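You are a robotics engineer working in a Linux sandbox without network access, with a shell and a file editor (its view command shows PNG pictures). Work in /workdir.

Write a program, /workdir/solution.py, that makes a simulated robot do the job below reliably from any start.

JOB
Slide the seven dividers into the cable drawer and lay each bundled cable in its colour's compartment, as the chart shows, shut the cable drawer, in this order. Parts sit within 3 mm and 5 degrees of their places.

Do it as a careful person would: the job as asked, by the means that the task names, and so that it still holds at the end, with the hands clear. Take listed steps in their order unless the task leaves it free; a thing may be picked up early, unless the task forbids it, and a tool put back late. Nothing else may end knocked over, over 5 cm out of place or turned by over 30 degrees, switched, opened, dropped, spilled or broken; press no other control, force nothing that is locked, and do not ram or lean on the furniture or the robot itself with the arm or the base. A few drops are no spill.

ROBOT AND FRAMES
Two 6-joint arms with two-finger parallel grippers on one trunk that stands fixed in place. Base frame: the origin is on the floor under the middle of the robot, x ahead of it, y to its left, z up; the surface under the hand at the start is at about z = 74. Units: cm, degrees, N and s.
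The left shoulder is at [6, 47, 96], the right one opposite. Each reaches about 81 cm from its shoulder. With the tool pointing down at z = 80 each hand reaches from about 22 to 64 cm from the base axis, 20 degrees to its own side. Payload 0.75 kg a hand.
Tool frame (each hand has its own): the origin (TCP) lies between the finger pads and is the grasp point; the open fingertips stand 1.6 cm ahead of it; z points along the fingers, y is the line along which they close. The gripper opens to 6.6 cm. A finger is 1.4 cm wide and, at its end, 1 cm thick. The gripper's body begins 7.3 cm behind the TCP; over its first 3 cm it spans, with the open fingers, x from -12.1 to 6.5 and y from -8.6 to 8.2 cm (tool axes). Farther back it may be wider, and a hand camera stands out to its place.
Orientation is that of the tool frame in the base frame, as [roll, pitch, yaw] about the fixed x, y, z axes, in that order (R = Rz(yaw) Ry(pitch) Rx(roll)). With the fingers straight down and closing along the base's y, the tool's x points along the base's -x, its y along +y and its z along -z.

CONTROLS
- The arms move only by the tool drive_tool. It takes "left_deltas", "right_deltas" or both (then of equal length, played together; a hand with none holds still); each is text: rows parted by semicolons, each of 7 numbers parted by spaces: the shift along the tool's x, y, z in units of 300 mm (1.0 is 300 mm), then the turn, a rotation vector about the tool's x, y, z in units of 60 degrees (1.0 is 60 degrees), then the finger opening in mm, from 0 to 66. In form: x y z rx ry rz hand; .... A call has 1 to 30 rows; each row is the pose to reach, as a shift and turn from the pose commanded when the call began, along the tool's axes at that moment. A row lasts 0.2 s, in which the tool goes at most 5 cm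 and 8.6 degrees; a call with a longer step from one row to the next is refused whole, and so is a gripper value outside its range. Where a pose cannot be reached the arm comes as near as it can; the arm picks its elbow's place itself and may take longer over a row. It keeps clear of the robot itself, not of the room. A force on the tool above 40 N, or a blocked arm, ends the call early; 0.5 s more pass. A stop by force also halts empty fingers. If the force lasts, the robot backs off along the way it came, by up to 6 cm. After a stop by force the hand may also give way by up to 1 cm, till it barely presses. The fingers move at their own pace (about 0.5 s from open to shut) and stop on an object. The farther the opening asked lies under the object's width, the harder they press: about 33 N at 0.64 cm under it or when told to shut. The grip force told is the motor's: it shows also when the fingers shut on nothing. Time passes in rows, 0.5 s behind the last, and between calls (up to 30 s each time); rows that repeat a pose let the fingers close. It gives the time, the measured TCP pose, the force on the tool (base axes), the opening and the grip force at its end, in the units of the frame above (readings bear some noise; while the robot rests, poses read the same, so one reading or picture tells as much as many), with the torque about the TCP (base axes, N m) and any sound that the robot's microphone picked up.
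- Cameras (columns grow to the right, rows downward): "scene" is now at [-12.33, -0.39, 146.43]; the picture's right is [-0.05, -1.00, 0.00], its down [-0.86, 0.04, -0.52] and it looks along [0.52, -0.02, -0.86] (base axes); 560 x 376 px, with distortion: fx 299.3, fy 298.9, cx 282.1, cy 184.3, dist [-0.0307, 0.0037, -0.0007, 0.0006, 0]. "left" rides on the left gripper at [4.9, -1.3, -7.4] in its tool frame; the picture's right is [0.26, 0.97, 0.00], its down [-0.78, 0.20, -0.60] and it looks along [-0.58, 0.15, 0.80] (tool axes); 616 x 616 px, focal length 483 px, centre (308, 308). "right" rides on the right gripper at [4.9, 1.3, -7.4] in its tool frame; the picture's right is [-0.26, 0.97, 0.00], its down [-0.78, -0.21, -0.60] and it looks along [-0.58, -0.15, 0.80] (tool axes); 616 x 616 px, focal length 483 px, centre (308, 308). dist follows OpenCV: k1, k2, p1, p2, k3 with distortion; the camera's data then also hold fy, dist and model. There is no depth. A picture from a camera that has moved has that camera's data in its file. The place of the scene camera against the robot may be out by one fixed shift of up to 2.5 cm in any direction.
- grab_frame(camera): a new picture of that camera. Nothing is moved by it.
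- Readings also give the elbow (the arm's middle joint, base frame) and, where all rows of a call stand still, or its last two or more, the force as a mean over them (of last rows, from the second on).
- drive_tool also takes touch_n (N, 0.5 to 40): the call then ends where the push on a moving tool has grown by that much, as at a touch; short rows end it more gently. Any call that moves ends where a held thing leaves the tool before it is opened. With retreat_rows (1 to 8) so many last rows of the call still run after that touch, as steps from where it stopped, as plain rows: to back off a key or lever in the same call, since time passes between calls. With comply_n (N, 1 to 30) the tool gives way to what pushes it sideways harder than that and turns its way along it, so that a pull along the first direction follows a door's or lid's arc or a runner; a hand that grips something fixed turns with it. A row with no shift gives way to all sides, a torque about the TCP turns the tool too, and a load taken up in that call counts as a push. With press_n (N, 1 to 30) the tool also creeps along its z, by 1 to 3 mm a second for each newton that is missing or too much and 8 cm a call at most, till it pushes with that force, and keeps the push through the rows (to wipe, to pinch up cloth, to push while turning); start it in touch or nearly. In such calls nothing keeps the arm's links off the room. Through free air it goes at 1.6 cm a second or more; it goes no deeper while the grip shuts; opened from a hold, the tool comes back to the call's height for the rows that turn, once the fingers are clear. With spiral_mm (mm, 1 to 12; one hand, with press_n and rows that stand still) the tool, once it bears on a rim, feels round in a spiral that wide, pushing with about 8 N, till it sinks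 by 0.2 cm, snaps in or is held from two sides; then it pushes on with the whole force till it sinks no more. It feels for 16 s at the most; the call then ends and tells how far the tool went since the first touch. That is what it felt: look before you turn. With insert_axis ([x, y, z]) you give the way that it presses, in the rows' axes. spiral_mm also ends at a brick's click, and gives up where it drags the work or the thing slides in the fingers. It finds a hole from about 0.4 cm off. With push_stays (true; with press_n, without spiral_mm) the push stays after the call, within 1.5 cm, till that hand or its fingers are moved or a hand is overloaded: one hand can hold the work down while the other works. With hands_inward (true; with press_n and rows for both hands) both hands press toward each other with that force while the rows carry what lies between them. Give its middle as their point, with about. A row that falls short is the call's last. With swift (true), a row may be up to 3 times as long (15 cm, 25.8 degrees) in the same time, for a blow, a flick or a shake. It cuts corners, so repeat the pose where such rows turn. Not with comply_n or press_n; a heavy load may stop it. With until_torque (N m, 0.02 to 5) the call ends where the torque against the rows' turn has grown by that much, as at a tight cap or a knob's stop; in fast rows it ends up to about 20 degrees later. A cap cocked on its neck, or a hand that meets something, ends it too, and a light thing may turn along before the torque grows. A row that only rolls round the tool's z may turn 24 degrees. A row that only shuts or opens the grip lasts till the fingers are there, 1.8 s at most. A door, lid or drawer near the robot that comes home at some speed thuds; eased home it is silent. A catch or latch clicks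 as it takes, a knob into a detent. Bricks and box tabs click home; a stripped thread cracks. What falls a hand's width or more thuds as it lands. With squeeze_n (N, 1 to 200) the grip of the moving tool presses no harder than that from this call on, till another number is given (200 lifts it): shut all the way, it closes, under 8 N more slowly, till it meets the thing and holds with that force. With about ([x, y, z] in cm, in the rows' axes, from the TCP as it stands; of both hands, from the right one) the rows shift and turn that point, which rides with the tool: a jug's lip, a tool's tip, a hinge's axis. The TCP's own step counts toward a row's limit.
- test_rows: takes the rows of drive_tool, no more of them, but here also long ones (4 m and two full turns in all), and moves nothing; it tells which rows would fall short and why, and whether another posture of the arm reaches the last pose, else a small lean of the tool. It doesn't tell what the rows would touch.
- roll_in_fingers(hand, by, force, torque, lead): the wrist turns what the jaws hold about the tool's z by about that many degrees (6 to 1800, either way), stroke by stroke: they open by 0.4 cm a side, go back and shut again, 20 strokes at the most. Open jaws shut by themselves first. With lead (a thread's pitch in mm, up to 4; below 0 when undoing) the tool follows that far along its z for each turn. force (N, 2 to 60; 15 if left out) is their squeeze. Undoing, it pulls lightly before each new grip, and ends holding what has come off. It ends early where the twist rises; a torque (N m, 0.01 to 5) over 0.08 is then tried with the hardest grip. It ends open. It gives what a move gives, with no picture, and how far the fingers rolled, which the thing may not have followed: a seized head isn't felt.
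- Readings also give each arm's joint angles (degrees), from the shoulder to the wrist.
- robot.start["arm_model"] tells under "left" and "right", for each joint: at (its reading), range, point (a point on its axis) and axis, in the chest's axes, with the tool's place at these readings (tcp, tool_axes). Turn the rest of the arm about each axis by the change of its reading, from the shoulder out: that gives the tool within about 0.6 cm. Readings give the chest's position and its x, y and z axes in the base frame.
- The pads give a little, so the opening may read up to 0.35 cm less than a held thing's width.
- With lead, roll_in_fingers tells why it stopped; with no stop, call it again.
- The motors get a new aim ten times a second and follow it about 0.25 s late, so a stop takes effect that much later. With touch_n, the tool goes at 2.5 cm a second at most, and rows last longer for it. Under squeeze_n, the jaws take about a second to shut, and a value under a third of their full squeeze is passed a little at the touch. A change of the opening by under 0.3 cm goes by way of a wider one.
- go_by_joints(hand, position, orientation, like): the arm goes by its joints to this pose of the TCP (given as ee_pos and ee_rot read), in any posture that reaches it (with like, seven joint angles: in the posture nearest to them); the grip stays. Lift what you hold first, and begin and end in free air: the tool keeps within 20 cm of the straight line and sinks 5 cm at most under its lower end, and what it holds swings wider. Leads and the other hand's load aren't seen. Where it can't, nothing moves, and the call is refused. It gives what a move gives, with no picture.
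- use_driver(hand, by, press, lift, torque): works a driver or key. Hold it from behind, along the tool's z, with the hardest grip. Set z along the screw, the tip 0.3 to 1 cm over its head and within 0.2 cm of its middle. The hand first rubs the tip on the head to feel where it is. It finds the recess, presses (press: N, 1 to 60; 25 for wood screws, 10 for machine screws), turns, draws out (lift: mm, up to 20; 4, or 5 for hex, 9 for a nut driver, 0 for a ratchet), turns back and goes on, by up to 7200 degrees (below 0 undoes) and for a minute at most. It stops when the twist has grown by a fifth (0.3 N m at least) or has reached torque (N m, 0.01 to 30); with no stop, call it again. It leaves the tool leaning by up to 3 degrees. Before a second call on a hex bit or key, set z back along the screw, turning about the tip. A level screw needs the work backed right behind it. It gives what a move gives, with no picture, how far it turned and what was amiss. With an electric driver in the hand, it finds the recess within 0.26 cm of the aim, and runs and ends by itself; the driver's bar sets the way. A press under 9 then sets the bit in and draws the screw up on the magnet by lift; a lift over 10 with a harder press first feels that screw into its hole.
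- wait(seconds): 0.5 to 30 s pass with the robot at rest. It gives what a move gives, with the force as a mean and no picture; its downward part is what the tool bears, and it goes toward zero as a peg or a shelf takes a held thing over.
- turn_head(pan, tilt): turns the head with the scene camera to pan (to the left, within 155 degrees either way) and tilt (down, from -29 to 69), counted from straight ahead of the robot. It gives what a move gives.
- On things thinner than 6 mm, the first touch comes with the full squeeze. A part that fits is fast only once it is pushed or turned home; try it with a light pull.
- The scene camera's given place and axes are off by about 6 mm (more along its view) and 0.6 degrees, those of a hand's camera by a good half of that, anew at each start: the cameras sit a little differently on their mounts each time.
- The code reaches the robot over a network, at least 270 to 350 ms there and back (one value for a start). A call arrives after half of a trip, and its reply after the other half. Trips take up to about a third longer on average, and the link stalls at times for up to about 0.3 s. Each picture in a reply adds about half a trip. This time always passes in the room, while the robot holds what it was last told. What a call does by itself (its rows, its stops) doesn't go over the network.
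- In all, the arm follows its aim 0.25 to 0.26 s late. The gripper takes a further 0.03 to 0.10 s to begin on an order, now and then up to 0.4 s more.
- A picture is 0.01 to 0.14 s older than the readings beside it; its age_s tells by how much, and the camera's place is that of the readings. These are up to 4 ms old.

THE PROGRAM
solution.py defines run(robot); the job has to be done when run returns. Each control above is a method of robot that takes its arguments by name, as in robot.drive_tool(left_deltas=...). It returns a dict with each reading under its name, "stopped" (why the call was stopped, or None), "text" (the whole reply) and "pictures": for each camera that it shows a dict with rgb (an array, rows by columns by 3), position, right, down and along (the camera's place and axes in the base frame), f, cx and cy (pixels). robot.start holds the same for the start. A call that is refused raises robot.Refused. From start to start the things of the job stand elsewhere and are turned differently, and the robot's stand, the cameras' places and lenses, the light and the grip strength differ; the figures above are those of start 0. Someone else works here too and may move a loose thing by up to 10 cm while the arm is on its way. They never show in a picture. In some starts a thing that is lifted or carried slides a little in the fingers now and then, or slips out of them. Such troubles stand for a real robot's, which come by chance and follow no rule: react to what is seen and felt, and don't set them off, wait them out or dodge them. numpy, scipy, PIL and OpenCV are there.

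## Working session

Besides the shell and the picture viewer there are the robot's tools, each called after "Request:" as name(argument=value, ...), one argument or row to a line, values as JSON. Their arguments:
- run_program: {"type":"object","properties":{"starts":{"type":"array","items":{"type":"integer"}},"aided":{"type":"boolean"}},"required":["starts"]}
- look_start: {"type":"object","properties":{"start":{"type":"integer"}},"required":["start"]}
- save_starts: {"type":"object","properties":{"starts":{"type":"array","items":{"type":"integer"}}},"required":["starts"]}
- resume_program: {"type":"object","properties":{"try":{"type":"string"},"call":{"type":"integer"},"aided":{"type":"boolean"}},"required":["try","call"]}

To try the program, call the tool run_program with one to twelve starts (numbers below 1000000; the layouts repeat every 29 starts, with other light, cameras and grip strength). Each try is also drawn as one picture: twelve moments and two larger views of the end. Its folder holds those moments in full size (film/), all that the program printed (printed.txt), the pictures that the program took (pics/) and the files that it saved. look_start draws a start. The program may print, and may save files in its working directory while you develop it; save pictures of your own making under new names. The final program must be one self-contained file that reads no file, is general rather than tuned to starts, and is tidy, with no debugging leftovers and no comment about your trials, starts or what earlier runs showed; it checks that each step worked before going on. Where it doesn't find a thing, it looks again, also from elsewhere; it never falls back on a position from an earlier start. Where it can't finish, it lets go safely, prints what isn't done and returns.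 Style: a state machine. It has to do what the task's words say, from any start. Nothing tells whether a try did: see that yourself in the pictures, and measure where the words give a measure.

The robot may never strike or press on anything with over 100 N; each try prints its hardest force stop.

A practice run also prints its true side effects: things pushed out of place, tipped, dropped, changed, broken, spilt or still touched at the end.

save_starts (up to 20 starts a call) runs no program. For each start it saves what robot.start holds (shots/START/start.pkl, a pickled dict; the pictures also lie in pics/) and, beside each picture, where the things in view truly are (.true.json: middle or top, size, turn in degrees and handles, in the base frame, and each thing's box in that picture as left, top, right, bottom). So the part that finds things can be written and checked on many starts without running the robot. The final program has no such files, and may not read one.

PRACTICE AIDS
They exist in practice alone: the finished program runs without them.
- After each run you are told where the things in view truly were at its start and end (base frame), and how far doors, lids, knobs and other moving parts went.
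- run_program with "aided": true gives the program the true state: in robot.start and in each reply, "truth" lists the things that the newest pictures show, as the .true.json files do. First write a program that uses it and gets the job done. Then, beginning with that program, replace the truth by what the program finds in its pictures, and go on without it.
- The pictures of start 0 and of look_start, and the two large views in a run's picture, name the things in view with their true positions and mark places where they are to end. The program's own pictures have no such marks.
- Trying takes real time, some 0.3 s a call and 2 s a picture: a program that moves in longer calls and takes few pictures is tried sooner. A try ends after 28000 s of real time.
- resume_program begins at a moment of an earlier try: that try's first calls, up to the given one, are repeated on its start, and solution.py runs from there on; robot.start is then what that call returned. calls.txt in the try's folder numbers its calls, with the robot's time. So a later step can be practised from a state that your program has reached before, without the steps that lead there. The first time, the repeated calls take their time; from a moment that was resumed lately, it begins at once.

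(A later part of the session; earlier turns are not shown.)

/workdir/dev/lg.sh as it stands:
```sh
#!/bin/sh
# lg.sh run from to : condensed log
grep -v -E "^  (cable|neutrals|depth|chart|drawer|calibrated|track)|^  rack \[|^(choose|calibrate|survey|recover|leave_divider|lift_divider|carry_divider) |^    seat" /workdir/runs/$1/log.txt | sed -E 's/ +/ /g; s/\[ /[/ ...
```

```bash
cd /workdir && sed -n 296,332p src/j_job.py; cat src/h_dividers.py
```

```text
            self.stray_waits = True
            if self.slots:
                return self.choose
            raise Setback('the fingers find no room round the dropped divider')
        log('  stray grip', plan[0].side, to_vector(plan[2]), width_in(plan[2]))  #dbg
        self.engage(plan[0])
        take_divider(*plan)
        self.stray = None
        return self.lift_divider

    def carry_divider(self):
        """Take the held divider to an empty groove if the hand and its grip suit one, else pass it on."""
        arm = self.arm
        if not see_held_divider(arm, arm.look()):
            log('   not seen')  #dbg
        for self.groove in self.empty_grooves() if suits_fitting(arm.held) else []:
            q = fitting_posture(arm, self.drawer, self.groove, arm.held)
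            if q is not None:
                self.engage(arm).travel(q)
                return self.fit_divider
        return self.hand_over

    def hand_over(self):
        """Hold the divider out across the middle; the other hand takes it by a free edge."""
        giver, taker = self.arm, self.other(self.arm)
        self.passes += 1
        if self.passes % 5 == 0:
            raise Setback('neither hand gets a grip that suits a groove')
        grip = next(self.fitting_grips(taker), PLAIN_GRIPS[0])
        for giving, place in handovers(giver, taker, grip, self.open_drawer[0, 3] - 21):
            q = giver.posture_for([giving, giving @ pose([0, 0, -7])], 1.5)
            if q is not None and taking_posture(taker, place, grip, 0) is not None and side_view(taker, place) is not None:
                break
        else:
            raise Setback('the hands cannot meet')
        faced = inverse(giver.held) @ inverse(giving) @ place
        log('  pass', giver.side, place[:3, 3], eul(place), q)  #dbg
# ------------------------------------------------------------------ handling dividers

def face_grip(from_end, lean, depth):
    """A hand's pose on a divider's faces: over its top edge, leaning back over its near end."""
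    return pose([from_end - DIVIDER[0] / 2, 0, DIVIDER[2] / 2 - depth], attitude(0, lean))


def cross_grips(divider):
    """Poses of the hand astride a divider that lies or leans, with the fingertips just above its lower edge."""
    along = divider[:3, 0]
    aside = np.cross([0, 0, 1], along) / np.hypot(*along[:2])
    level_frame = pose(rotation=divider[:3, :3].T @ np.c_[along, aside, np.cross(along, aside)])
    height = 0.5 - abs(level_frame[2, 2]) * DIVIDER[2] / 2
    places = itertools.product((8, 0, 20, 32), (-3, -1.5, -5.3, 0)) if abs(level_frame[2, 2]) < 0.8 else ()
    return [level_frame @ pose([x, 0, height], attitude(0, lean)) for lean, x in places]


FITTING_GRIPS = (face_grip(5.0, 40, 1.2), face_grip(4.7, 45, 0.85), face_grip(5.6, 36, 1.2))
PLAIN_GRIPS = [face_grip(3.5, lean, depth) for depth in (1.2, 0.7) for lean in (28, 18, 38, 8)]
DIVIDER_FEET = np.array([[-1, 0, -1], [1, 0, -1]]) * DIVIDER / 2
STAND_OFF = pose([0, 0, -2.3])
END_FOR_END = pose(rotation=turn('z', 180))
FLIPS = [np.eye(4)] + [pose(rotation=turn(axis, 180)) for axis in 'zxy']

WIDE_SEARCH = pose_grid(span(1.2, 0.3), span(1.2, 0.3), span(1.2, 0.3), [0], span(3, 3), span(3, 3))
CLOSE_SEARCH = pose_grid([0], span(0.7, 0.05), span(0.2, 0.2), span(2, 2), [0], span(2, 1))
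HELD_SEARCH = pose_grid(span(0.5, 0.1), [0], span(0.5, 0.1), span(1.5, 0.75), span(6, 1.5), [0])
ROLLED_SEARCH = pose_grid(span(0.8, 0.4), [0], span(1.2, 0.2), span(32, 4), span(9, 3), [0])
SLIPPED_SEARCH = pose_grid(span(1.6, 0.2), [0], span(1.6, 0.2), span(1.5, 1.5), span(26, 2), [0])


def width_in(grip):
    """How wide a divider is between the fingers of this grip."""
    return np.abs(grip[:3, 1]) @ DIVIDER


def opening_for(grip):
    return width_in(grip) + 1.4


def in_groove(groove, x=0.0, z=0.0):
    """A divider's pose in the drawer's frame, with its far end a trifle low."""
    return pose([x, groove_y(groove), z + DIVIDER[2] / 2], turn('y', 0.6))


def fitting_posture(arm, drawer, groove, held):
    """The posture above a groove from which the arm can lower a divider, held so, into it; or None."""
    goals = [drawer @ in_groove(groove, x, z) @ inverse(held) for x, z in ((-1.2, 7.2), (0.2, 6.1), (0, 0))]
    return arm.posture_for(goals, -0.3, gap=DIVIDER[1], load=NOTHING, ignore=('dividers',))


def suits_fitting(held):
    """Whether a divider that is held so leaves the camera a good view of its groove."""
    off = to_vector(inverse(FITTING_GRIPS[0]) @ inverse(held))
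    along, _, up = inverse(held)[:3, 3] - FITTING_GRIPS[0][:3, 3]
    return abs(along) < 1.2 and -0.6 < up < 0.8 and np.linalg.norm(off[3:]) < 9


def taking_posture(arm, divider, grip, lift=5, ignore=()):
    """The posture from which the arm can look at a divider, take it with this grip and lift it; or None."""
    goals = [divider @ grip @ STAND_OFF, divider @ grip, shifted(divider @ grip, [0, 0, lift])]
    return arm.posture_for(goals, 0.2, gap=opening_for(grip), load=NOTHING, ignore=ignore)


def side_view(arm, divider):
    """A posture from which the hand's camera sees a divider's face: its left one, or the upper one if it is tilted."""
    side = -1 if divider[2, 1] < -0.2 else 1
    return arm.viewpoint(apply(divider, [-1, 0, 0]), [divider[:3, :3] @ attitude(-11 * arm.sign - side * swing, lean)
                                                       for lean in (30, 20, 10) for swing in (35, 25, 50, 65)])


def sight_divider(arm, guess, search, spread):
    divider, fit = fit_divider(arm.look(), guess, search, spread)
    log('  take', arm.robot.n, to_vector(inverse(guess) @ divider), fit.count, round(fit.share, 2), 'true', true_offset(arm, divider))  #dbg
    if fit.count < 100 or fit.share < 0.5:
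        raise Setback('no divider is where it was expected')
    return divider


def pinch(arm, divider, grip):
    """Line up on a divider by sight and close on its faces.  Returns its pose in the hand."""
    divider = sight_divider(arm, divider, CLOSE_SEARCH, [0.05, 1, 0.1, 1, 0.2, 1.5])
    arm.move(divider @ grip @ STAND_OFF, divider @ grip, step=0.6)
    arm.settle(divider @ grip, 0.2, 2)
    log('   hand', to_vector(inverse(divider @ grip) @ arm.pose))  #dbg
    arm.grip(SHUT)
    return from_vector(to_vector(inverse(arm.pose) @ divider @ grip) * [1, 0, 1, 0, 1, 0]) @ inverse(grip)


def straddle(arm, divider, grip):
    """Feel for what a divider lies on and close on its edges, which may tip it up.  Returns its pose in the hand."""
    arm.move(divider @ grip, step=0.6, touching=True)
    arm.move(shifted(divider @ grip, [0, 0, -1.1]), step=0.2, touching=True)
    log('   hand', to_vector(inverse(divider @ grip) @ arm.pose), arm.force)  #dbg
    arm.move(arm.pose, touching=True)
    arm.grip(SHUT)
    held = pose(to_vector(inverse(arm.pose) @ divider @ grip)[:3] * [1, 0, 1]) @ inverse(grip)
    if arm.gap < width_in(grip) - 0.6:
        slope = np.degrees(np.arccos([abs(grip[2, 1]), max(arm.gap - 0.3, 0) / DIVIDER[2]]))
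        rise = np.diff(np.sin(np.radians(slope)))[0] * DIVIDER[2] / 2
        tipping = np.sign(divider[2, 1] * divider[2, 2]) * (slope[1] - slope[0])
        held = pose(rise * arm.pose[2, :3]) @ held @ pose(rotation=turn('x', -tipping))
    return held


def take_divider(arm, divider, grip, q):
    """From this posture, take hold of a divider whose place is known fairly well."""
    arm.travel(q, opening_for(grip))
    held = (pinch if width_in(grip) < 1 else straddle)(arm, divider, grip)
    log('   gap', arm.gap, width_in(grip))  #dbg
    if not 0.1 < arm.gap < (0.7 if width_in(grip) < 1 else DIVIDER[2] + 0.4):
        raise Setback('the fingers missed the divider')
    arm.hold(held, DIVIDER_BOX)


def see_held_divider(arm, picture, hiding=()):
    """Note where the divider now sits in the hand, as the picture shows it.  Returns whether it shows."""
    hand = inverse(arm.held)
    picture.mask_fingers(arm.mount, arm.gap, (-arm.sign,) if arm.gap < 1 else (-1, 1))
    for T, solids in hiding:
        picture.mask(T, solids)
    searches = [(HELD_SEARCH, hand, 1.5, 0.6), (SLIPPED_SEARCH, hand, 1.5, 0.72)]
    if arm.gap > 1:
        searches.insert(0, (ROLLED_SEARCH, pose([hand[0, 3], 0, 0], turn('x', heading(hand[1:3, 1]))), 6, 0.6))
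    for search, about, roll, least in searches:
        divider, fit = fit_divider(picture, arm.pose @ arm.held, search, [1, 0.05, 1, roll, 3, 0.4], about)
        log('     held', to_vector(inverse(arm.pose) @ divider @ hand), fit.count, round(fit.share, 2))  #dbg
        if fit.count > 60 and fit.share > least:
            arm.hold(inverse(arm.pose) @ divider, DIVIDER_BOX)
            return True
    return False


def handovers(giver, taker, grip, x):
    """Ways to pass the divider on, easiest first: (giver's pose, the divider's pose as the taker faces it)."""
    options = []
    for giving in (flip @ inverse(giver.held) for flip in FLIPS):
        between = Room()
        between.put('hand', giving, hand_solids(giver.gap + 1.5))
        room = between.clearance(apply(grip, hand_points(opening_for(grip))))
        for ahead, z, swing, roll, pitch in itertools.product((0, 4), (86, 90, 94), *[(0, 30, 60, 90)] * 2, (0, 20, -20)):
            place = pose([x + ahead, 0, z], turn('z', -taker.sign * swing) @ turn('y', pitch) @ turn('x', -taker.sign * roll))
            if room > 0.5:
                cost = giver.strain(place @ giving) + taker.strain(place @ grip) + (z + ahead / 2) / 8 + 1 / room
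                options.append((cost, place @ giving, place))
    return [option[1:] for option in sorted(options, key=lambda option: option[0]) if option[0] < np.inf]


class Insertion:
    """Steers a held divider into its groove by sight: over the front panel, into line, and down."""

    def __init__(self, arm, drawer, groove, filled):
        self.arm, self.drawer, self.groove, self.filled = arm, drawer, groove, filled
        self.sidesteps, self.aside = itertools.cycle((0.12, -0.12, 0.0)), 0.0
        self.clear, self.pull = 0.15, 0.25

    def goal(self, x, z, y=0.0):
        return self.drawer @ shifted(in_groove(self.groove, x, z), [0, self.aside + y, 0]) @ inverse(self.arm.held)

    def sight(self, drawer_too):
        """Look afresh.  Returns the divider's near and far foot, measured from the middle of the groove."""
        arm, picture = self.arm, self.arm.look()
        drawer = track_drawer(picture, self.drawer, self.filled) if drawer_too else None
        self.drawer = self.drawer if drawer is None else drawer
        if not see_held_divider(arm, picture, [(self.drawer, [FRONT_PANEL])]):
            raise Setback('the divider cannot be made out in the fingers')
        feet = apply(inverse(self.drawer) @ arm.pose @ arm.held, DIVIDER_FEET) - [0, groove_y(self.groove), 0]
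        log('    sight', arm.robot.n, feet[0], feet[1], drawer_too and drawer is not None, 'true', true_divider(arm, self.groove), 'F', arm.force)  #dbg
        return feet

    def run(self):
        state = self.above_panel
        for _ in range(30):
            state = state(self.sight(state != self.entering))
            if state is None:
                return
        raise Setback('the divider does not enter its groove')

    def correct(self, feet, top, bottom):
        """The joints overshoot when they reverse, so a correction goes on downward if there is room."""
        height = feet[:, 2].mean() - 0.15
        height = min(height, top) if height > bottom else top + 0.4 * (height < bottom - 0.3)
        self.arm.move(self.goal(self.clear, height), step=0.5, touching=feet[:, 2].min() < WALL_TOP + 0.1)

    def above_panel(self, feet):
        ahead = feet[0, 0] + DIVIDER[0] / 2 - self.clear
        if -0.15 < ahead < 0.4 and np.abs(feet[:, 1]).max() < 0.4 and feet[0, 2] < 7.2:
            self.correct(feet, 4.9, 4.3)
            return self.behind_panel
        self.correct(feet, 6.5, 5.75)
        return self.above_panel

    def behind_panel(self, feet):
        """Once in line, go down with the near end drawn against the panel, which drags it towards the shoulder."""
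        if feet[0, 2] > PANEL_TOP - 0.1 and feet[0, 2] > feet[1, 2] + 0.45:
            self.clear = min(self.clear + 0.15, 0.5)
            self.correct(feet, 6.5, 5.75)
            return self.above_panel
        if np.abs(feet[:, 1] - self.aside).max() < 0.16 and feet[:, 2].max() < PANEL_TOP - 0.15:
            self.arm.move(*(self.goal(-self.pull, z, -0.05 * self.arm.sign) for z in (4.2, 2.4)), step=0.25, touching=True)
            return self.entering
        self.correct(feet, 4.9, 4.3)
        return self.behind_panel

    def entering(self, feet):
        """Go on down if both ends are in; else back off, to try again away from where the higher end is caught."""
        if feet[:, 2].max() < 3.25:
            self.arm.move(self.goal(-0.2, -0.15, -self.aside), step=0.4, touching=True)
            return None
        caught = feet[feet[:, 2].argmax()]
        self.aside = np.clip(self.aside - 0.7 * caught[1], -0.25, 0.25) if abs(caught[1]) > 0.15 else next(self.sidesteps)
        self.pull = min(self.pull + 0.12 * (caught[0] > HALF_INSIDE), 0.6)
        self.arm.rise(5.0 - feet[:, 2].mean())
        return self.behind_panel


def seat_of(picture, drawer, groove, filled):
    """How high the near and the far foot of the divider in this groove stand; None if none shows there."""
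    seat = pose([0, groove_y(groove), DIVIDER[2] / 2])
    hiding = [(drawer, DRAWER_SOLIDS + divider_solids(set(filled) - {groove}))]
    search = pose_grid([0], span(0.1, 0.1), np.arange(-0.2, 2.5, 0.1), [0], span(4, 0.8), [0])
    divider, fit = fit_divider(picture, drawer @ seat, search, [0.1, 0.05, 2, 0.5, 4, 0.2], hiding=hiding)
    feet = apply(inverse(drawer) @ divider, DIVIDER_FEET)
    log('    seat', groove, feet[0], feet[1], fit.count, round(fit.share, 2))  #dbg
    return feet[:, 2] if fit.count > 80 and fit.share > 0.5 else None
```

```bash
cd /workdir && cat src/i_cables.py src/c_shapes.py src/c_z_room.py src/f_zzz_stray.py
```

```text
# ------------------------------------------------------------------ handling cables

CABLE_Z = TABLE_Z + CABLE[2] / 2
CABLE_BOX = np.array([-CABLE / 2, CABLE / 2])
CABLE_STAND_OFF = pose([0, 0, -5])
CABLE_WAIST, LETTING_GO = 2.0, 0.7
DRAWER_DROPS, TABLE_DROPS = np.arange(0.4, 3.1, 0.2), (0.2, 0.8)


def cable_grip(arm, lean, roll):
    """A hand's pose on a cable's waist.  The fingertips reach below its widest part."""
    return pose([0, 0, -0.5 + lean / 300], attitude(0, lean, -arm.sign * roll))


def way_out(room, cable, name):
    """The shifts that lift a cable clear, if need be from under the drawer's handle; or None."""
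    outline, others = apply(cable, box_points(CABLE_BOX, 1.0)), (name, 'table')
    needed = min(0.6, room.clearance(outline, others) - 0.35)
    for back in range(0, 9, 2):
        way = np.array([[0, 0, 1.4], [-back, 0, 1.4], [-back - 1, 0, 4.4], [-back - 1, 0, 8]])
        swept = np.linspace(way[:-1], way[1:], 8).reshape(-1, 1, 3)
        if room.clearance(outline + swept, others).min() > needed:
            return way[:3]
    return None


def picking(arm, cable, grip, name):
    """How the arm can pick up a cable with this grip: (posture, the cable's pose as faced, opening, way out); or None."""
    way = way_out(arm.room, cable, name)
    for opening, faced in itertools.product(() if way is None else (4.8, 3.7), (cable, cable @ END_FOR_END)):
        hand = faced @ grip
        goals = [hand @ CABLE_STAND_OFF, hand, *(shifted(hand, shift) for shift in way)]
        q = arm.posture_for(goals, 0.5, gap=opening, load=NOTHING, ignore=(name, 'table'))
        if q is not None:
            return q, faced, opening, way
    return None


def laying(arm, place, held, drops, width=CABLE_WAIST):
    """How the arm can lay a held cable in this place: (posture, the cable's pose when let go); or None."""
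    askew = (place @ inverse(held))[:3, 2] @ place[:3, 1]
    for drop, nearer in sorted(itertools.product(drops, (0, 0.8, 1.4)), key=lambda pair: pair[0] + 0.7 * pair[1]):
        let_go = place @ pose([-nearer, 2 * askew, drop])
        goals = [shifted(let_go, [0, 0, rise]) @ inverse(held) for rise in (5.5 - drop, 0)]
        q = arm.posture_for(goals, 0.0, gap=width + LETTING_GO, load=apply(held, box_points(CABLE_BOX, 2.5)))
        if q is not None:
            return q, let_go
    return None


def laying_grips(arms, place):
    """The (arm, grip) pairs that lay a cable here most gently: with the least roll, from the least height."""
    options = []
    for roll in (0, 6, 12):
        for arm, lean in itertools.product(arms, (20, 26, 32, 38, 44, 50)):
            grip = cable_grip(arm, lean, roll)
            if laying(arm, place, inverse(grip), DRAWER_DROPS[-1:]):
                drop = laying(arm, place, inverse(grip), DRAWER_DROPS)[1][2, 3] - place[2, 3]
                options.append((drop + roll / 8, arm, grip))
        least = min((option[0] for option in options), default=np.inf)
        if least < 2:
            break
    return [option[1:] for option in sorted(options, key=lambda option: option[0]) if option[0] < max(least + 0.5, 1.5)]


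def in_compartment(index):
    """A cable's pose in the drawer's frame."""
    return pose([0, compartment_y(index), CABLE[2] / 2])


def sight_cable(arm, guess, colour, hiding):
    """The pose of a cable that lies near the guess, as the hand's camera shows it."""
    cable, score = fit_cable(arm.look(), guess, colour, hiding=hiding)
    log('  sight', colour, arm.robot.n, to_vector(inverse(guess) @ cable)[[0, 1, 5]], round(float(score), 2), 'true', true_cable(arm, cable, colour))  #dbg
    if score < 0.35 or np.linalg.norm((cable - guess)[:3, 3]) > 2.8:
        raise Setback(f'the {colour} cable is not where it was')
    return cable


def take_cable(arm, cable, grip):
    """Close on a cable that the hand stands off from."""
    arm.move(cable @ grip @ pose([0, 0, -4]), cable @ grip @ pose([0, 0, -1.5]), step=0.8)
    arm.move(cable @ grip, step=0.5, touching=True)
    log('   hand', to_vector(inverse(cable @ grip) @ arm.pose))  #dbg
    arm.grip(SHUT)
    log('   gap', arm.gap)  #dbg
    if not 1.2 < arm.gap < 3.6:
        raise Setback('the fingers missed the cable')
    arm.hold(pose(to_vector(inverse(arm.pose) @ cable @ grip)[:3] * [1, 0, 1]) @ inverse(grip), CABLE_BOX)


def set_down(arm, let_go):
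    """Lower the held cable to this pose, let go of it and rise."""
    goal = let_go @ inverse(arm.held)
    for height in (3.0, 1.2, 0.5):
        arm.move(shifted(goal, [0, 0, height]), step=0.6, touching=True)
    arm.move(goal, step=0.3, touching=True)
    log('   lowered', to_vector(inverse(let_go) @ arm.pose @ arm.held), arm.gap)  #dbg
    arm.let_go(arm.gap + LETTING_GO)
    log('   opened', arm.gap, arm.opening)  #dbg
    arm.rise(5.5)


# ------------------------------------------------------------------ sliding the drawer

def sliding(arms, drawer, start, end):
    """How shut fingers can slide the drawer between two depths: (arm, posture, first pose, last pose, retreat); or None.

    They push on the front beside the handle, and pull on the inside of the front."""
    pushing = end > start
    retreat = drawer[:3, :3] @ ([-2.0, 0, 1.0] if pushing else [2.0, 0, 3.5])
    for y, lean in itertools.product((9, 15, 21), (55, 62) if pushing else (28, 35)):
        x = PANEL_X - 0.73 if pushing else -HALF_INSIDE + lean / 14
        for arm in arms:
            first, last = (drawer @ pose([x + depth, arm.sign * y, 3.8], attitude(0, lean)) for depth in (start, end))
            goals = [shifted(first, retreat + [0, 0, 1]), shifted(first, retreat * [1, 1, 0]), last, shifted(last, retreat)]
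            q = arm.posture_for(goals, -0.3, gap=SHUT, ignore=('drawer',))
            if q is not None and arm.postures(shifted(last, -retreat)):
                return arm, q, goals[1], last, retreat
    return None


# ------------------------------------------------------------------ shapes of the things

COLOURS = ('white', 'grey', 'black', 'blue', 'green', 'yellow', 'pink', 'red')
TABLE_Z = 74.0

# The drawer's frame: origin in the middle of its floor, x towards its back.
FLOOR_Z = 75.8
PITCH = 6.0
HALF_INSIDE, BLOCK_X, BLOCK_TOP, WALL_TOP, GROOVE = 7.53, 7.0, 3.6, 4.0, 0.46
PANEL_X, PANEL_Y, PANEL_FOOT, PANEL_TOP = -9.09, 24.96, -0.78, 5.42
SIDE_IN, SIDE_OUT, BACK_OUT = 23.81, 24.78, 8.27
CABINET_X, CABINET_Y, CABINET_OPENING, CABINET_TOP = 7.95, 26.75, 5.8, 7.35
LABEL_WIDTH, LABEL_HEIGHT, LABEL_X, LABEL_Z = 3.63, 1.83, 6.95, 2.235

# A divider's frame: origin in its middle, x along it, z up.
DIVIDER = np.array([14.9, 0.4, 4.0])
DIVIDER_BOX = np.array([-DIVIDER / 2, DIVIDER / 2])


def compartment_y(index):
    return (3.5 - index) * PITCH


def groove_y(index):
    return (3 - index) * PITCH


def box(x0, x1, y0, y1, z0, z1):
    return np.sort([[x0, y0, z0], [x1, y1, z1]], axis=0)


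def divider_solids(grooves):
    return [box(-HALF_INSIDE, HALF_INSIDE, groove_y(k) - 0.25, groove_y(k) + 0.25, 0, DIVIDER[2]) for k in grooves]


def label_corners(index):
    corners = np.array([[0, 1, 1], [0, -1, 1], [0, -1, -1], [0, 1, -1]]) * [0, LABEL_WIDTH / 2, LABEL_HEIGHT / 2]
    return corners + [LABEL_X, compartment_y(index), LABEL_Z]


LABEL_RIMS = np.array([(c[k - 1], c[k]) for c in map(label_corners, range(len(COLOURS))) for k in range(4)])


def drawer_shape():
    """The drawer's clearly visible edges and the solid boxes that may hide them."""
    edges, solids = list(LABEL_RIMS), []
    for index in range(len(COLOURS)):
        low, high = compartment_y(index) + np.array([-1, 1]) * (PITCH - GROOVE) / 2
        edges.append(([BLOCK_X, low, 0], [BLOCK_X, high, 0]))
        solids.append(box(BLOCK_X, HALF_INSIDE, low, high, 0, BLOCK_TOP))
    for s in (-1, 1):
        edges += [([-HALF_INSIDE, s * y, WALL_TOP], [BLOCK_X, s * y, WALL_TOP]) for y in (SIDE_IN, SIDE_OUT)]
        edges.append(([-BLOCK_X, s * SIDE_IN, 0], [BLOCK_X, s * SIDE_IN, 0]))
        edges.append(([PANEL_X, s * PANEL_Y, PANEL_TOP], [-HALF_INSIDE, s * PANEL_Y, PANEL_TOP]))
        solids.append(box(-HALF_INSIDE, BACK_OUT, s * SIDE_IN, s * SIDE_OUT, -0.5, WALL_TOP))
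    for x, z in ((BACK_OUT, WALL_TOP), (-HALF_INSIDE, PANEL_TOP), (PANEL_X, PANEL_FOOT)):
        edges.append(([x, -SIDE_IN, z], [x, SIDE_IN, z]))
    solids.append(FRONT_PANEL)
    solids.append(box(-HALF_INSIDE, BACK_OUT, -SIDE_IN, SIDE_IN, -0.5, 0))
    return np.array(edges, float), solids


FRONT_PANEL = box(PANEL_X, -HALF_INSIDE, -PANEL_Y, PANEL_Y, PANEL_FOOT, PANEL_TOP)
HANDLE = box(-13.1, PANEL_X, -6.5, 6.5, 3.0, 4.2)
CABINET = box(CABINET_X, CABINET_X + 20, -CABINET_Y, CABINET_Y, -2, CABINET_TOP)
CABINET_ROOF = box(CABINET_X, CABINET_X + 20, -CABINET_Y, CABINET_Y, CABINET_OPENING, CABINET_TOP)
CHART = box(CABINET_X + 1, CABINET_X + 20, -23, 23, 0, 42)
DRAWER_EDGES, DRAWER_SOLIDS = drawer_shape()
TRAVEL = 17.0


# The hand's frame: origin between the fingertips.  The finger on the +y side, at no opening:
FINGER = np.array([[0.52, 0, 0], [-0.52, 0, 0], [0.52, 0.25, 0], [-0.52, 0.25, 0], [1.7, 2.75, -6],
                   [1.9, 0.65, -6], [-2.7, 0.6, -6], [-2.7, 1.6, -6], [2.4, 2.9, -7.2], [2.4, 0.7, -7.2]])
FINGER_OUTLINE = np.array([[[0.515, 0, 0], [-0.515, 0, 0]], [[0.515, 0, 0], [0.909, 0.914, -2]],
                           [[-0.515, 0, 0], [-1.229, 0.198, -2]]])


def finger_points(points, side, gap):
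    return (np.asarray(points, float) + [0, gap / 2, 0]) * [1, side, 1]


# ------------------------------------------------------------------ keeping clear

HAND_BODY = [box(-3.5, 3.5, -8.6, 8.6, -13, -8.9), box(3, 6.5, -3.5, 3.5, -13, -8.9),
             box(-12.1, -3, -3.5, 3.5, -16, -9.5), box(-3.5, 3.5, -3.5, 3.5, -24, -13)]
LINK_RADIUS = 4.0
TABLE = box(-100, 200, -200, 200, 0, TABLE_Z)
STAND = [box(-40, 17.9, -70, 70, 0, 83)] + [box(-2, 13, y - 7, y + 7, 0, z + 2) for _, y, z in SHOULDERS.values()]


def box_points(solid, spacing):
    """Points along the edges of a box."""
    axes = [np.linspace(low, high, 2 + int((high - low) / spacing)) for low, high in solid.T]
    points = np.stack(np.meshgrid(*axes), -1).reshape(-1, 3)
    return points[((points == solid[0]) | (points == solid[1])).sum(1) >= 2]


def hand_points(gap):
    ridges = np.array([[FINGER[a], FINGER[b]] for a, b in ((0, 5), (1, 6), (2, 4), (3, 7))])
    finger = np.concatenate([ridges[:, 0] + part * (ridges[:, 1] - ridges[:, 0]) for part in np.arange(0, 1.5, 0.125)])
    return np.concatenate([finger_points(finger, side, gap) for side in (-1, 1)] + [BODY_POINTS])


def hand_solids(gap):
    return HAND_BODY + [box(-0.5 - 0.37 * back, 0.5 + 0.24 * back, side * gap / 2, side * (gap / 2 + 0.25 + 0.42 * back),
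                            -back, 1.5 - back) for side in (-1, 1) for back in np.arange(1.5, 9.1, 1.5)]


BODY_POINTS = np.concatenate([box_points(solid, 2.5) for solid in HAND_BODY])


class Room:
    """What the arms keep clear of: named groups of boxes."""

    def __init__(self):
        self.groups = {}

    def put(self, name, T, boxes):
        self.groups[name] = [(inverse(T @ pose(solid.mean(0))), (solid[1] - solid[0]) / 2) for solid in boxes]

    def remove(self, name):
        self.groups.pop(name, None)

    def clearance(self, points, ignore=()):
        """The least distance from the points (last but one axis) to anything; negative inside it."""
        least = np.full(points.shape[:-2], 20.0)
        low, high = points.reshape(-1, 3).min(0), points.reshape(-1, 3).max(0)
        for frame, half in (solid for name, group in self.groups.items() if name not in ignore for solid in group):
            if (np.abs(apply(frame, (low + high) / 2)) - half - np.abs(frame[:3, :3]) @ (high - low) / 2).max() < 8:
                beyond = np.abs(apply(frame, points)) - half
                distance = np.sqrt(np.square(np.maximum(beyond, 0)).sum(-1)) + np.minimum(beyond.max(-1), 0)
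                least = np.minimum(least, distance.min(-1))
        return least


# ------------------------------------------------------------------ dividers that lie any way round

DIVIDER_FACE = np.float32([[x, 0, z] for x in span(7, 1) for z in span(1.6, 0.8)])
DIVIDER_RIDGE = np.float32([[x, 0, 0] for x in span(7, 0.7)])


def depths_to(picture, known):
    """For each pixel, how deep in the picture it meets one of the known things: (pose, boxes)."""
    pixels = np.dstack(np.meshgrid(*map(np.arange, picture.free.shape[::-1])))[::2, ::2]
    rays = np.dstack([(pixels - picture.centre) / picture.f, np.ones(pixels.shape[:2])]) @ picture.camera[:3, :3].T
    depths = np.full(pixels.shape[:2], 500, np.float32)
    for T, solids in known:
        eye, steps = apply(inverse(T), picture.camera[:3, 3]), 1 / (rays @ T[:3, :3] + 1e-9)
        for low, high in solids:
            a, b = (low - eye) * steps, (high - eye) * steps
            enter = np.minimum(a, b).max(2)
            depths = np.where((enter > 0) & (enter < np.maximum(a, b).min(2)), np.minimum(depths, enter), depths)
    return cv2.resize(depths.astype(np.float32), picture.free.shape[::-1], interpolation=cv2.INTER_NEAREST)


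class Evidence:
    """What a picture says about a stray divider, given the things that are known and those of them that are wooden."""

    def __init__(self, picture, near, known, wooden):
        table = Plan(picture, pose(near), 25, 40, 0.5).table_tone
        _, red, blue = np.moveaxis(tones_of(cv2.GaussianBlur(picture.rgb, (0, 0), 0.8)) - table, 2, 0)
        woody = (red - blue > 0.15) & (red < 0.36) & (-blue > red + np.clip(0.4 * red - 0.06, -0.02, 0.04)) & (-blue < red + 0.42)
        self.picture, self.depths = picture, depths_to(picture, known)
        explained = depths_to(picture, wooden) < self.depths + 0.1
        explained = cv2.dilate((explained & (self.depths < 500)).astype(np.uint8), np.ones((1 + 2 * int(0.006 * picture.f),) * 2)) > 0
        self.unexplained = woody & ~explained & picture.free
        self.worth = np.where(woody, np.where(explained, 0.1, 1), np.where(red > 0.1, -0.6, -1)) * picture.free
        self.worth[[0, -1]] = self.worth[:, [0, -1]] = 0
        self.worth = cv2.GaussianBlur(self.worth.astype(np.float32), (0, 0), 0.003 * picture.f)

    def rate(self, poses):
        """For each pose, the area of the divider that the picture bears out, less the area that it contradicts."""
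        seen = np.float32(inverse(self.picture.camera)) @ poses
        axes, middles = seen[:, :3, :3].transpose(0, 2, 1), seen[:, None, :3, 3]
        facing = -(axes * middles).sum(2) / np.linalg.norm(middles, axis=2)
        rating = 0
        for points, axis in ((DIVIDER_FACE, 1), (DIVIDER_RIDGE, 2)):
            side = (np.sign(facing[:, axis]) * np.float32(DIVIDER[axis] / 2))[:, None, None] * axes[:, None, axis]
            points = points @ axes + middles + side
            pixels = self.picture.pixels(points)
            shown = points[..., 2] < sample(self.depths, pixels) + 0.3
            rating = rating + np.abs(facing[:, axis]) * DIVIDER.prod() / DIVIDER[axis] * (sample(self.worth, pixels) * shown).mean(1)
        return rating


def search_pose(rate, tried, random):
    """The best rated pose that evolves from these rows of x, y, z, yaw, pitch and roll."""
    for spread in (1, 1, 0.8, 0.6, 0.4, 0.3, 0.2, 0.1, 0.1, 0):
        poses = np.tile(np.eye(4, dtype=np.float32), (len(tried), 1, 1))
        poses[:, :3, :3], poses[:, :3, 3] = Rotation.from_euler('ZYX', tried[:, 3:], degrees=True).as_matrix(), tried[:, :3]
        best = np.argsort(-rate(poses))[:int(15 + 100 * spread)]
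        parents = tried[random.choice(best, 1200)]
        tried = np.r_[tried[best], parents + spread * random.normal(0, [0.8, 0.8, 0.6, 5, 4, 12], parents.shape)]
    return poses[best[0]].astype(float)


def first_tries(views, near, reach, spin, random):
    """Rows for `search_pose`, placed where the pictures show wood that nothing known accounts for."""
    places = [near[:3, 3] + random.uniform(-1, 1, (500, 3)) * [reach, reach, 3]]
    for view in views:
        pixels = np.argwhere(view.unexplained)[:, ::-1]
        if len(pixels):
            heights = near[2, 3] + random.uniform(-2, 5, (6000, 1))
            places.append(view.picture.on_level(random.choice(pixels, len(heights)).astype(float), heights))
    places = np.concatenate(places)
    places = random.choice(places[np.abs(places - near[:3, 3]).max(1) < reach], 6000)
    return np.c_[places, random.normal([heading(near[:3, 0]), 0, 0], [spin, 10, 360], places.shape)]


def search_divider(pictures, near, reach, known, wooden):
    """The rough pose of a stray divider within reach of this pose, and the function that rates such poses."""
    views, random = [Evidence(picture, near[:3, 3], known, wooden) for picture in pictures], np.random.default_rng(0)

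    def rate(poses):
        poses = np.float32(poses)
        lowest = poses[:, 2, 3] - np.abs(poses[:, 2, :3]) @ np.float32(DIVIDER / 2)
        return sum(view.rate(poses) for view in views) / len(views) - 20 * np.abs(lowest - np.clip(lowest, TABLE_Z - 0.1, 82))

    found = np.array([search_pose(rate, first_tries(views, near, reach, spin, random), random) for spin in (8, 360) * 2])
    return found[rate(found).argmax()], rate


def refine_divider(pictures, T, known):
    """A divider's pose fitted to the edges in several pictures, and the fits."""
    for radii in ((5,), (3, 2)):
        spread, fits = np.diag(np.square([0.3, 0.2, 0.2, 3, 1.5, 1.5])), []
        for picture in pictures:
            edges = np.concatenate(divider_edges(apply(inverse(T), picture.camera[:3, 3])))
            hiding = [(inverse(T) @ frame, solids) for frame, solids in known]
            fits.append(Fit(picture, inverse(picture.camera) @ T, edges, hiding, spread, radii, spacing=0.2))
            T, spread = picture.camera @ fits[-1].T, fits[-1].covariance + np.diag(np.square([0.1] * 3 + [0.3] * 3))
    return T, fits


def find_stray_divider(pictures, near, known, wooden):
    """The pose of a divider that shows near this pose, beside the known things; or None."""
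    best, rate = search_divider(pictures, near, 16, known, wooden)
    most, clear = 0, False
    for nudges in (pose_grid([0], span(0.3, 0.3), span(0.6, 0.6), span(10, 10), [0], [0]),
                   pose_grid(span(0.4, 0.4), [0], span(0.3, 0.3), span(7, 7), [0], [0])):
        for seed in best @ nudges:
            T, fits = refine_divider(pictures, seed, known)
            area, share = rate([T])[0], np.mean([fit.share for fit in fits])
            merit = sum(fit.count for fit in fits) * share * (area + 10)
            if merit > most:
                best, most, clear = T, merit, share > 0.5 and area > 5
                text = ('     guess', T[:3, 3], eul(T), round(share, 2), round(area, 1), round(merit))  #dbg
    log(*text) if most else log('     no guess')  #dbg
    return best if clear else None
```

```bash
cd /workdir && cat dev/spy.py dev/x_drop.py; ls runs | tail -20
```

```text
import pickle, time
np.set_printoptions(precision=2,suppress=True,linewidth=190)
OUT=open('log.txt','w'); LOG=[]
def log(*a): print(*a,file=OUT,flush=True)
class Spy:
    def __init__(s,r): s.r=r; s.start=r.start; s.Refused=r.Refused; s.truth=r.start.get('truth'); s.D0=(things(s.truth or [],'cable drawer') or [{'centre':None}])[0]['centre']; s.n=0; s.t=0; s.grabs=0
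    def __getattr__(s,k):
        def f(**kw):
            o=getattr(s.r,k)(**kw); s.n+=1; s.t=o.get('time',s.t)
            if k=='grab_frame': s.truth=o.get('truth'); s.pic=o['pictures'][kw['camera']]; s.pic['index']=s.grabs; s.pic['truth']=s.truth; s.grabs+=1
            elif o.get('stopped') or 'reach' in o['text'] or 'ound' in o['text']: log('   !!',s.n,k,o['text'][o['text'].find('head pan'):][25:400].replace('\n',' '))
            return o
        return f
def things(t,name): return [x for x in (t if isinstance(t,list) else t['things']) if x['name']==name]
def eul(T): return Rotation.from_matrix(T[:3,:3]).as_euler('xyz',degrees=True)
def true_divider(arm,k):
    r=arm.robot
    if not r.truth or r.D0 is None: return None
    p=np.array([r.D0[0]+1.8,r.D0[1]+groove_y(k),FLOOR_Z+2]); c=things(r.truth,'divider')
    if not c: return None
    t=min(c,key=lambda x:np.linalg.norm(x['centre']-p)); return np.r_[t['centre']-p,t['yaw']%180-90,t['foot_top_z'][1]-t['foot_top_z'][0]-4]
DUMP=open('dump.pkl','wb')
class Ref:
    pass
def slim(x):
    if isinstance(x,list) and x and isinstance(x[0],Picture): return ('PICS',[slim(p) for p in x])
    if isinstance(x,Picture): return ('PIC',dict({k:v for k,v in x.__dict__.items() if k not in('rgb','free')},free=np.packbits(x.free),shape=x.free.shape))
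    if isinstance(x,np.ndarray) and x.ndim==3 and len(x)>200: return ('GRID',next((k for k,v in globals().items() if v is x),None))
    return x
def dump(tag,*a,**k): pickle.dump((tag,[slim(x) for x in a],{n:slim(x) for n,x in k.items()}),DUMP); DUMP.flush()
def dumped(name):
    f=globals()[name]
    def g(*a,**k): dump(name,*a,**k); return f(*a,**k)
    globals()[name]=g
for n_ in ('fit_divider','fit_drawer','fit_cable','fit_rack','track_drawer','find_stray_divider'):
    if n_ in globals(): dumped(n_)
_init=Picture.__init__
def _init2(s,d): _init(s,d); s.index=d.get('index'); s.truth=d.get('truth')
Picture.__init__=_init2
def true_offset(arm,G):
    c=things(arm.robot.truth or [],'divider')
    if not c: return None
    t=min(c,key=lambda x:np.linalg.norm(x['centre']-G[:3,3])); return np.r_[apply(inverse(G),t['centre']),wrap(t['yaw']+90-heading(G[:3,0]),180)]

JOB=[]
def to_true(): 
    j=JOB[0]; d=j.robot.D0; return pose([d[0]+1.8,d[1],FLOOR_Z])@inverse(j.open_drawer)
def true_cable(arm,G,colour):
    c=things(arm.robot.truth or [],'bundled cable')
    if not c or arm.robot.D0 is None: return None
    G=to_true()@G; t=min(c,key=lambda x:np.linalg.norm(x['centre']-G[:3,3])); return np.r_[apply(inverse(G),t['centre']),wrap(t['yaw']-heading(G[:3,0]),180),t['foot_top_z'][1]-t['foot_top_z'][0]]
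def true_laid(arm,colour): return true_cable(arm,JOB[0].compartment(colour),colour)
_to=true_offset
def true_offset(arm,G): return None if arm.robot.D0 is None else _to(arm,to_true()@G)
def true_stray(arm,G):
    c=things(arm.robot.truth or [],'divider')
    if not c or arm.robot.D0 is None: return None
    G=to_true()@G; t=min(c,key=lambda x:np.linalg.norm(x['centre']-G[:3,3])); return np.array(t['centre']),t['centre']-G[:3,3],t['yaw'],t['tilt'],t['foot_top_z']
def save_state(job):
    st={k:(job.arms.index(v) if isinstance(v,Arm) else v) for k,v in job.__dict__.items() if k not in('robot','room','arms','uncalibrated')}
    pickle.dump((st,[{k:v for k,v in a.__dict__.items() if k not in('robot','room')} for a in job.arms],job.room.groups,job.robot.D0),open(f'state{job.robot.n}.pkl','wb'))
def load_state(job,blob):
    st,arms,job.room.groups,job.robot.D0=pickle.loads(blob); job.__dict__.update(st); job.uncalibrated=[]; job.arm=None if job.arm is None else job.arms[job.arm]
    for a,d in zip(job.arms,arms): a.__dict__.update(d)
def dev_setup(job): pass
def dev_run(job):
    import traceback
    JOB.append(job); dev_setup(job)
    try: job.run()
    except Exception: log(traceback.format_exc()); print(traceback.format_exc()[-400:])
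_lift=Job.lift_divider; _choose=Job.choose; DONE=set()
def lift_divider(self):
    n=len(self.slots)
    if n in DONE: return _lift(self)
    DONE.add(n); arm=self.arm; rnd=np.random.default_rng(int(abs(self.robot.start['left_ee_pos'][0]*1000))+n+SEED); u=rnd.random()
    self.passes,self.stray_waits=0,False; self.refresh_room()
    if u<.35:
        arm.rise(rnd.uniform(2,5)); arm.move(arm.pose@pose(rotation=turn('y',rnd.uniform(-10,10))@turn('x',rnd.uniform(-3,3))),touching=True)
    else:
        _lift(self)
        q=next((q for g in self.empty_grooves() for q in [fitting_posture(arm,self.drawer,g,arm.held)] if q is not None),None)
        if u<.65 or q is None: arm.move(shifted(arm.pose,[rnd.normal(0,1),rnd.normal(0,1.5),rnd.uniform(0,1)]))
        else: path=arm.route(q); arm.follow(path[:max(2,int(len(path)*rnd.uniform(.1,.6)))])
    log('DROP',n,round(u,2),(arm.pose@arm.held)[:3,3]); arm.grip(2.0); arm.grip(0.0); arm.grip(0.0)
def choose(self): return None if len(self.filled)==7 else _choose(self)
Job.lift_divider=lift_divider; Job.choose=choose
MOST_SETBACKS=16; SEED=0
def report(self): print(len(self.filled))
Job.report=report
020_start4
020_start5
020_start6
020_start7
021_start1
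021_start17
021_start3
021_start5
022_start3
023_start3
024_start11
024_start13
024_start20
024_start24
024_start25
024_start8
025_start0
025_start13
025_start24
025_start8
```

```bash
cd /workdir && sed -n 278,298p src/j_job.py; wc -l runs/025*/log.txt; cat runs/025_start13/printed.txt; dev/lg.sh 025_start13 1 2000 150 | grep -v -E "^ (sight|held|take |hand )" | head -150
```

```text
        for place in self.stray_places():
            place = level(place, TABLE_Z + 2)
            self.room.put('stray', place, [box(-8, 8, -8, 8, 0, 6)])
            pictures = self.look_down_on(place[:3, 3])
            self.stray = find_stray_divider(pictures, place, *self.known_things()) if len(pictures) > 1 else None
            if self.stray is not None:
                log('  STRAY', self.robot.n, self.stray[:3, 3], eul(self.stray), 'true', true_stray(self.arm, self.stray))  #dbg
                self.last_seen = self.stray
                return self.take_stray
        self.stray_waits = True
        raise Setback('a divider is missing')

    def take_stray(self):
        """Take hold of the stray divider; if the fingers find no room round it, empty the rack further first."""
        self.refresh_room()
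        faced = [self.stray @ flip for flip in FLIPS]
        plan = self.pick_plan(self.divider_plans(faced, self.nearest_arms(self.stray), COLOURS))
        if plan is None:
            self.stray_waits = True
            if self.slots:
                return self.choose
   508 runs/025_start0/log.txt
   931 runs/025_start13/log.txt
   382 runs/025_start24/log.txt
   488 runs/025_start8/log.txt
  2309 total
lift_divider: the right hand lost what it held
fit_divider: the divider does not enter its groove
reopen: the drawer has not come fully open
lift_divider: the right hand lost what it held
take_stray: the fingers missed the divider
lift_divider: the right hand lost what it held
lift_divider: the right hand lost what it held
lift_divider: the right hand lost what it held
lift_divider: the right hand lost what it held
lift_divider: the right hand lost what it held
hand_over: neither hand gets a grip that suits a groove
hand_over: neither hand gets a grip that suits a groove
hand_over: neither hand gets a grip that suits a groove
hand_over: neither hand gets a grip that suits a groove
hand_over: neither hand gets a grip that suits a groove
hand_over: neither hand gets a grip that suits a groove
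6
take_divider 29 73.2
 rack 0 [-0.4 0.6 0.] 0.65 true [0.03 0.1 0. -0.06]
 gap 0.28 0.4
DROP 6 0.2 [40.89 -37.26 81.17]
SETBACK lift_divider the right hand lost what it held 41
find_stray 48 115.5
 guess [40.79 -33.36 74.26] [88.17 0.13 5.44] 0.81 53.1 28611
 STRAY 54 [40.79 -33.36 74.26] [88.17 0.13 5.44] true (([42.3, -33.3, 74.2]), ([0.09, 0.11, -0.06]), -85.0, 90, [74.0, 74.4])
take_stray 54 135.1
 stray grip right [-5.3 0.44 0.01 -8.47 125.02 -121.09] 4.010731888369541
 gap 3.88 4.010731888369541
hand_over 61 157.8
 pass right [37.8 0. 86.] [-30. 20. -60.] [51.17 30.64 117.78 3.21 -35.55 -64.86]
 gap 0.26 0.4
fit_divider 77 197.2
SETBACK fit_divider the divider does not enter its groove 137
reopen 142 282.0
 felt 0.1 0.17398714853476738 [14.3 9.8 -5.4]
 slid 0.0 short 0.16810687025106422 F [14.3 9.8 -5.4]
SETBACK reopen the drawer has not come fully open 149
reopen 153 312.4
 felt 0.1 0.20767307722911627 [13.8 8.7 -6.]
 felt 0.45 0.22121856360720343 [15. 8.6 -4.6]
 felt 0.8 0.30163702855189195 [12.2 6.3 -6.4]
 felt 1.15 0.3726398344965673 [13.2 6.4 -5.4]
 slid 0.0 short -0.715022537389246 F [13.2 6.4 -5.4]
hand_over 164 343.5
 pass left [37.8 0. 86.] [0. 20. 90.] [-33.77 42.7 103.62 62.15 -62.87 -31.52]
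 gap 0.29 0.4
fit_divider 179 384.9
check_divider 189 402.5
 DIVIDER 2 right [-0.06 0.] true [0. 0. 0. 0. 0.]
take_divider 191 404.6
 rack 1 [0. -0.2 -1.] 0.69 true [0.03 0.08 0. 0.94]
 gap 0.28 0.4
DROP 5 0.95 [52.49 -19.79 88.68]
SETBACK lift_divider the right hand lost what it held 201
find_stray 206 442.6
 guess [58.8 -28.79 76.2] [92.19 -0.24 -139.5] 0.92 44.1 30956
 STRAY 212 [58.8 -28.79 76.2] [92.19 -0.24 -139.5] true None
take_stray 212 463.4
 stray grip right [-3. -0.42 -0.02 8.78 120.82 125.54] 4.0123701640850555
 gap 0.01 4.0123701640850555
SETBACK take_stray the fingers missed the divider 217
find_stray 223 497.5
 guess [58.92 -28.76 76.12] [-91.74 -0.19 40.95] 0.87 52.6 36568
 STRAY 229 [58.92 -28.76 76.12] [-91.74 -0.19 40.95] true None
take_stray 229 518.8
 stray grip right [-0. 0.44 -0.01 0. -125.34 129.19] 4.010278247070806
 gap 3.88 4.010278247070806
hand_over 237 551.3
 pass right [37.8 0. 90.] [0. 20. -30.] [50.74 36.81 116.55 -9.42 -65.63 114.7]
 gap 0.29 0.4
fit_divider 253 594.6
check_divider 265 613.7
 DIVIDER 0 left [0.12 0.16] true None
take_divider 267 615.8
 rack 2 [-0.2 0.2 0.] 0.78 true None
 gap 0.28 0.4
DROP 4 0.58 [41.49 -43.51 82.02]
SETBACK lift_divider the right hand lost what it held 279
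find_stray 285 654.5
 guess [41.51 -41.57 76.22] [91.25 0.98 4.46] 0.78 55.3 28630
 STRAY 291 [41.51 -41.57 76.22] [91.25 0.98 4.46] true None
take_stray 291 672.7
 stray grip right [-3. 0.46 -0.01 -8.71 121.82 -124.51] 4.007788888661699
 gap 3.89 4.007788888661699
hand_over 298 692.7
 pass right [37.8 0. 86.] [-30. 20. -30.] [40.81 34.45 105.9 -63.11 -40.06 -23.39]
 gap 0.26 0.4
hand_over 312 727.3
 pass left [37.8 0. 86.] [90. 20. -0.] [-51.17 33.82 121.15 11.6 -53.68 -116.12]
 gap 0.25 0.4
fit_divider 327 769.2
check_divider 337 786.6
 DIVIDER 3 right [-0. 0.07] true None
take_divider 339 788.9
 rack 3 [0. 0. 0.] 0.84 true None
 gap 0.29 0.4
DROP 3 0.93 [54.4 -33.34 91.23]
SETBACK lift_divider the right hand lost what it held 350
find_stray 355 819.7
 guess [55.73 -32.78 78.86] [-73.84 -19.75 -117.44] 0.73 49.4 26327
 STRAY 361 [55.73 -32.78 78.86] [-73.84 -19.75 -117.44] true None
take_stray 361 837.8
 stray grip right [-0. -0.05 -0.02 -7.29 138.67 -104.19] 3.9532651631785236
 gap 3.84 3.9532651631785236
hand_over 368 860.7
 pass right [37.8 0. 86.] [-90. 0. 0.] [54.58 41.37 66.15 -0.96 57.47 56.12]
 gap 0.27 0.4
hand_over 382 892.5
 pass left [37.8 0. 86.] [90. 20. -0.] [-53.41 32.45 122.13 1.58 -50.19 -109.4]
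 gap 0.31 0.4
fit_divider 397 932.5
check_divider 409 953.2
 DIVIDER 4 right [0.06 0.02] true None
take_divider 411 955.7
 rack 4 [0.2 0. -1.] 0.85 true None
 gap 0.25 0.4
DROP 2 0.72 [46.54 -46.65 83.5]
SETBACK lift_divider the right hand lost what it held 422
find_stray 428 989.1
 guess [48.12 -46.66 77.28] [179.75 11.17 3.02] 0.94 16.1 19711
 STRAY 434 [48.12 -46.66 77.28] [179.75 11.17 3.02] true None
take_stray 434 1009.5
 stray grip right [-2.45 0. 0.8 0. 140. 0.] 0.4
 gap 0.3 0.4
fit_divider 442 1041.1
check_divider 454 1062.5
 DIVIDER 5 right [0.09 0.06] true None
take_divider 456 1065.2
 rack 5 [-0.4 1. -3.] 0.72 true None
 gap 0.27 0.4
DROP 1 1.0 [49.78 -48.03 85.68]
SETBACK lift_divider the right hand lost what it held 468
find_stray 473 1097.4
 guess [50.31 -48.15 77.14] [-0.33 8.57 3.22] 0.94 18.1 21222
 STRAY 479 [50.31 -48.15 77.14] [-0.33 8.57 3.22] true None
take_stray 479 1118.4
 stray grip right [-2.45 0. 0.8 0. 140. 0.] 0.4
 gap 0.29 0.4
fit_divider 487 1150.3
check_divider 499 1171.2
 DIVIDER 6 right [-0.25 0.1] true None
take_divider 501 1174.2
 rack 6 [0. 0. 1.] 0.62 true None
 gap 0.26 0.4
DROP 0 0.3 [42.23 -55.68 78.76]
SETBACK lift_divider the right hand lost what it held 513
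find_stray 519 1210.5
 guess [42.26 -55.9 76.53] [179.78 0.06 2.44] 0.93 16.7 16128
 STRAY 525 [42.26 -55.9 76.53] [179.78 0.06 2.44] true None
take_stray 525 1230.5
 stray grip right [-3.95 0. 0.8 0. 152. 0.] 0.4
 gap 0.31 0.4
hand_over 532 1257.2
 pass right [37.8 0. 90.] [-90. 0. -60.] [48.69 33.37 122.89 -8.35 -67.55 -86.26]
 gap 0.26 0.4
hand_over 545 1289.8
 pass left [41.8 0. 90.] [90. 20. 60.] [-43.27 44.69 111.98 9.15 -72.1 64.97]
 gap 0.28 0.4
hand_over 559 1327.8
 pass right [37.8 0. 86.] [-90. 20. 0.] [53.19 32.12 124.08 -10.88 -58.91 112.31]
 gap 0.29 0.4
hand_over 573 1369.0
 pass left [37.8 0. 86.] [90. 20. -0.] [-50.59 33.64 121.59 12.83 -54.15 -116.65]
 gap 0.28 0.4
 !! 585 drive_tool 9]
 travel off [-31.4 3.2 130.8 20. -1.2 -86.2] [-5.96 -33.06 120.76 -1.83 95.62 -10.2]
hand_over 587 1400.8
```

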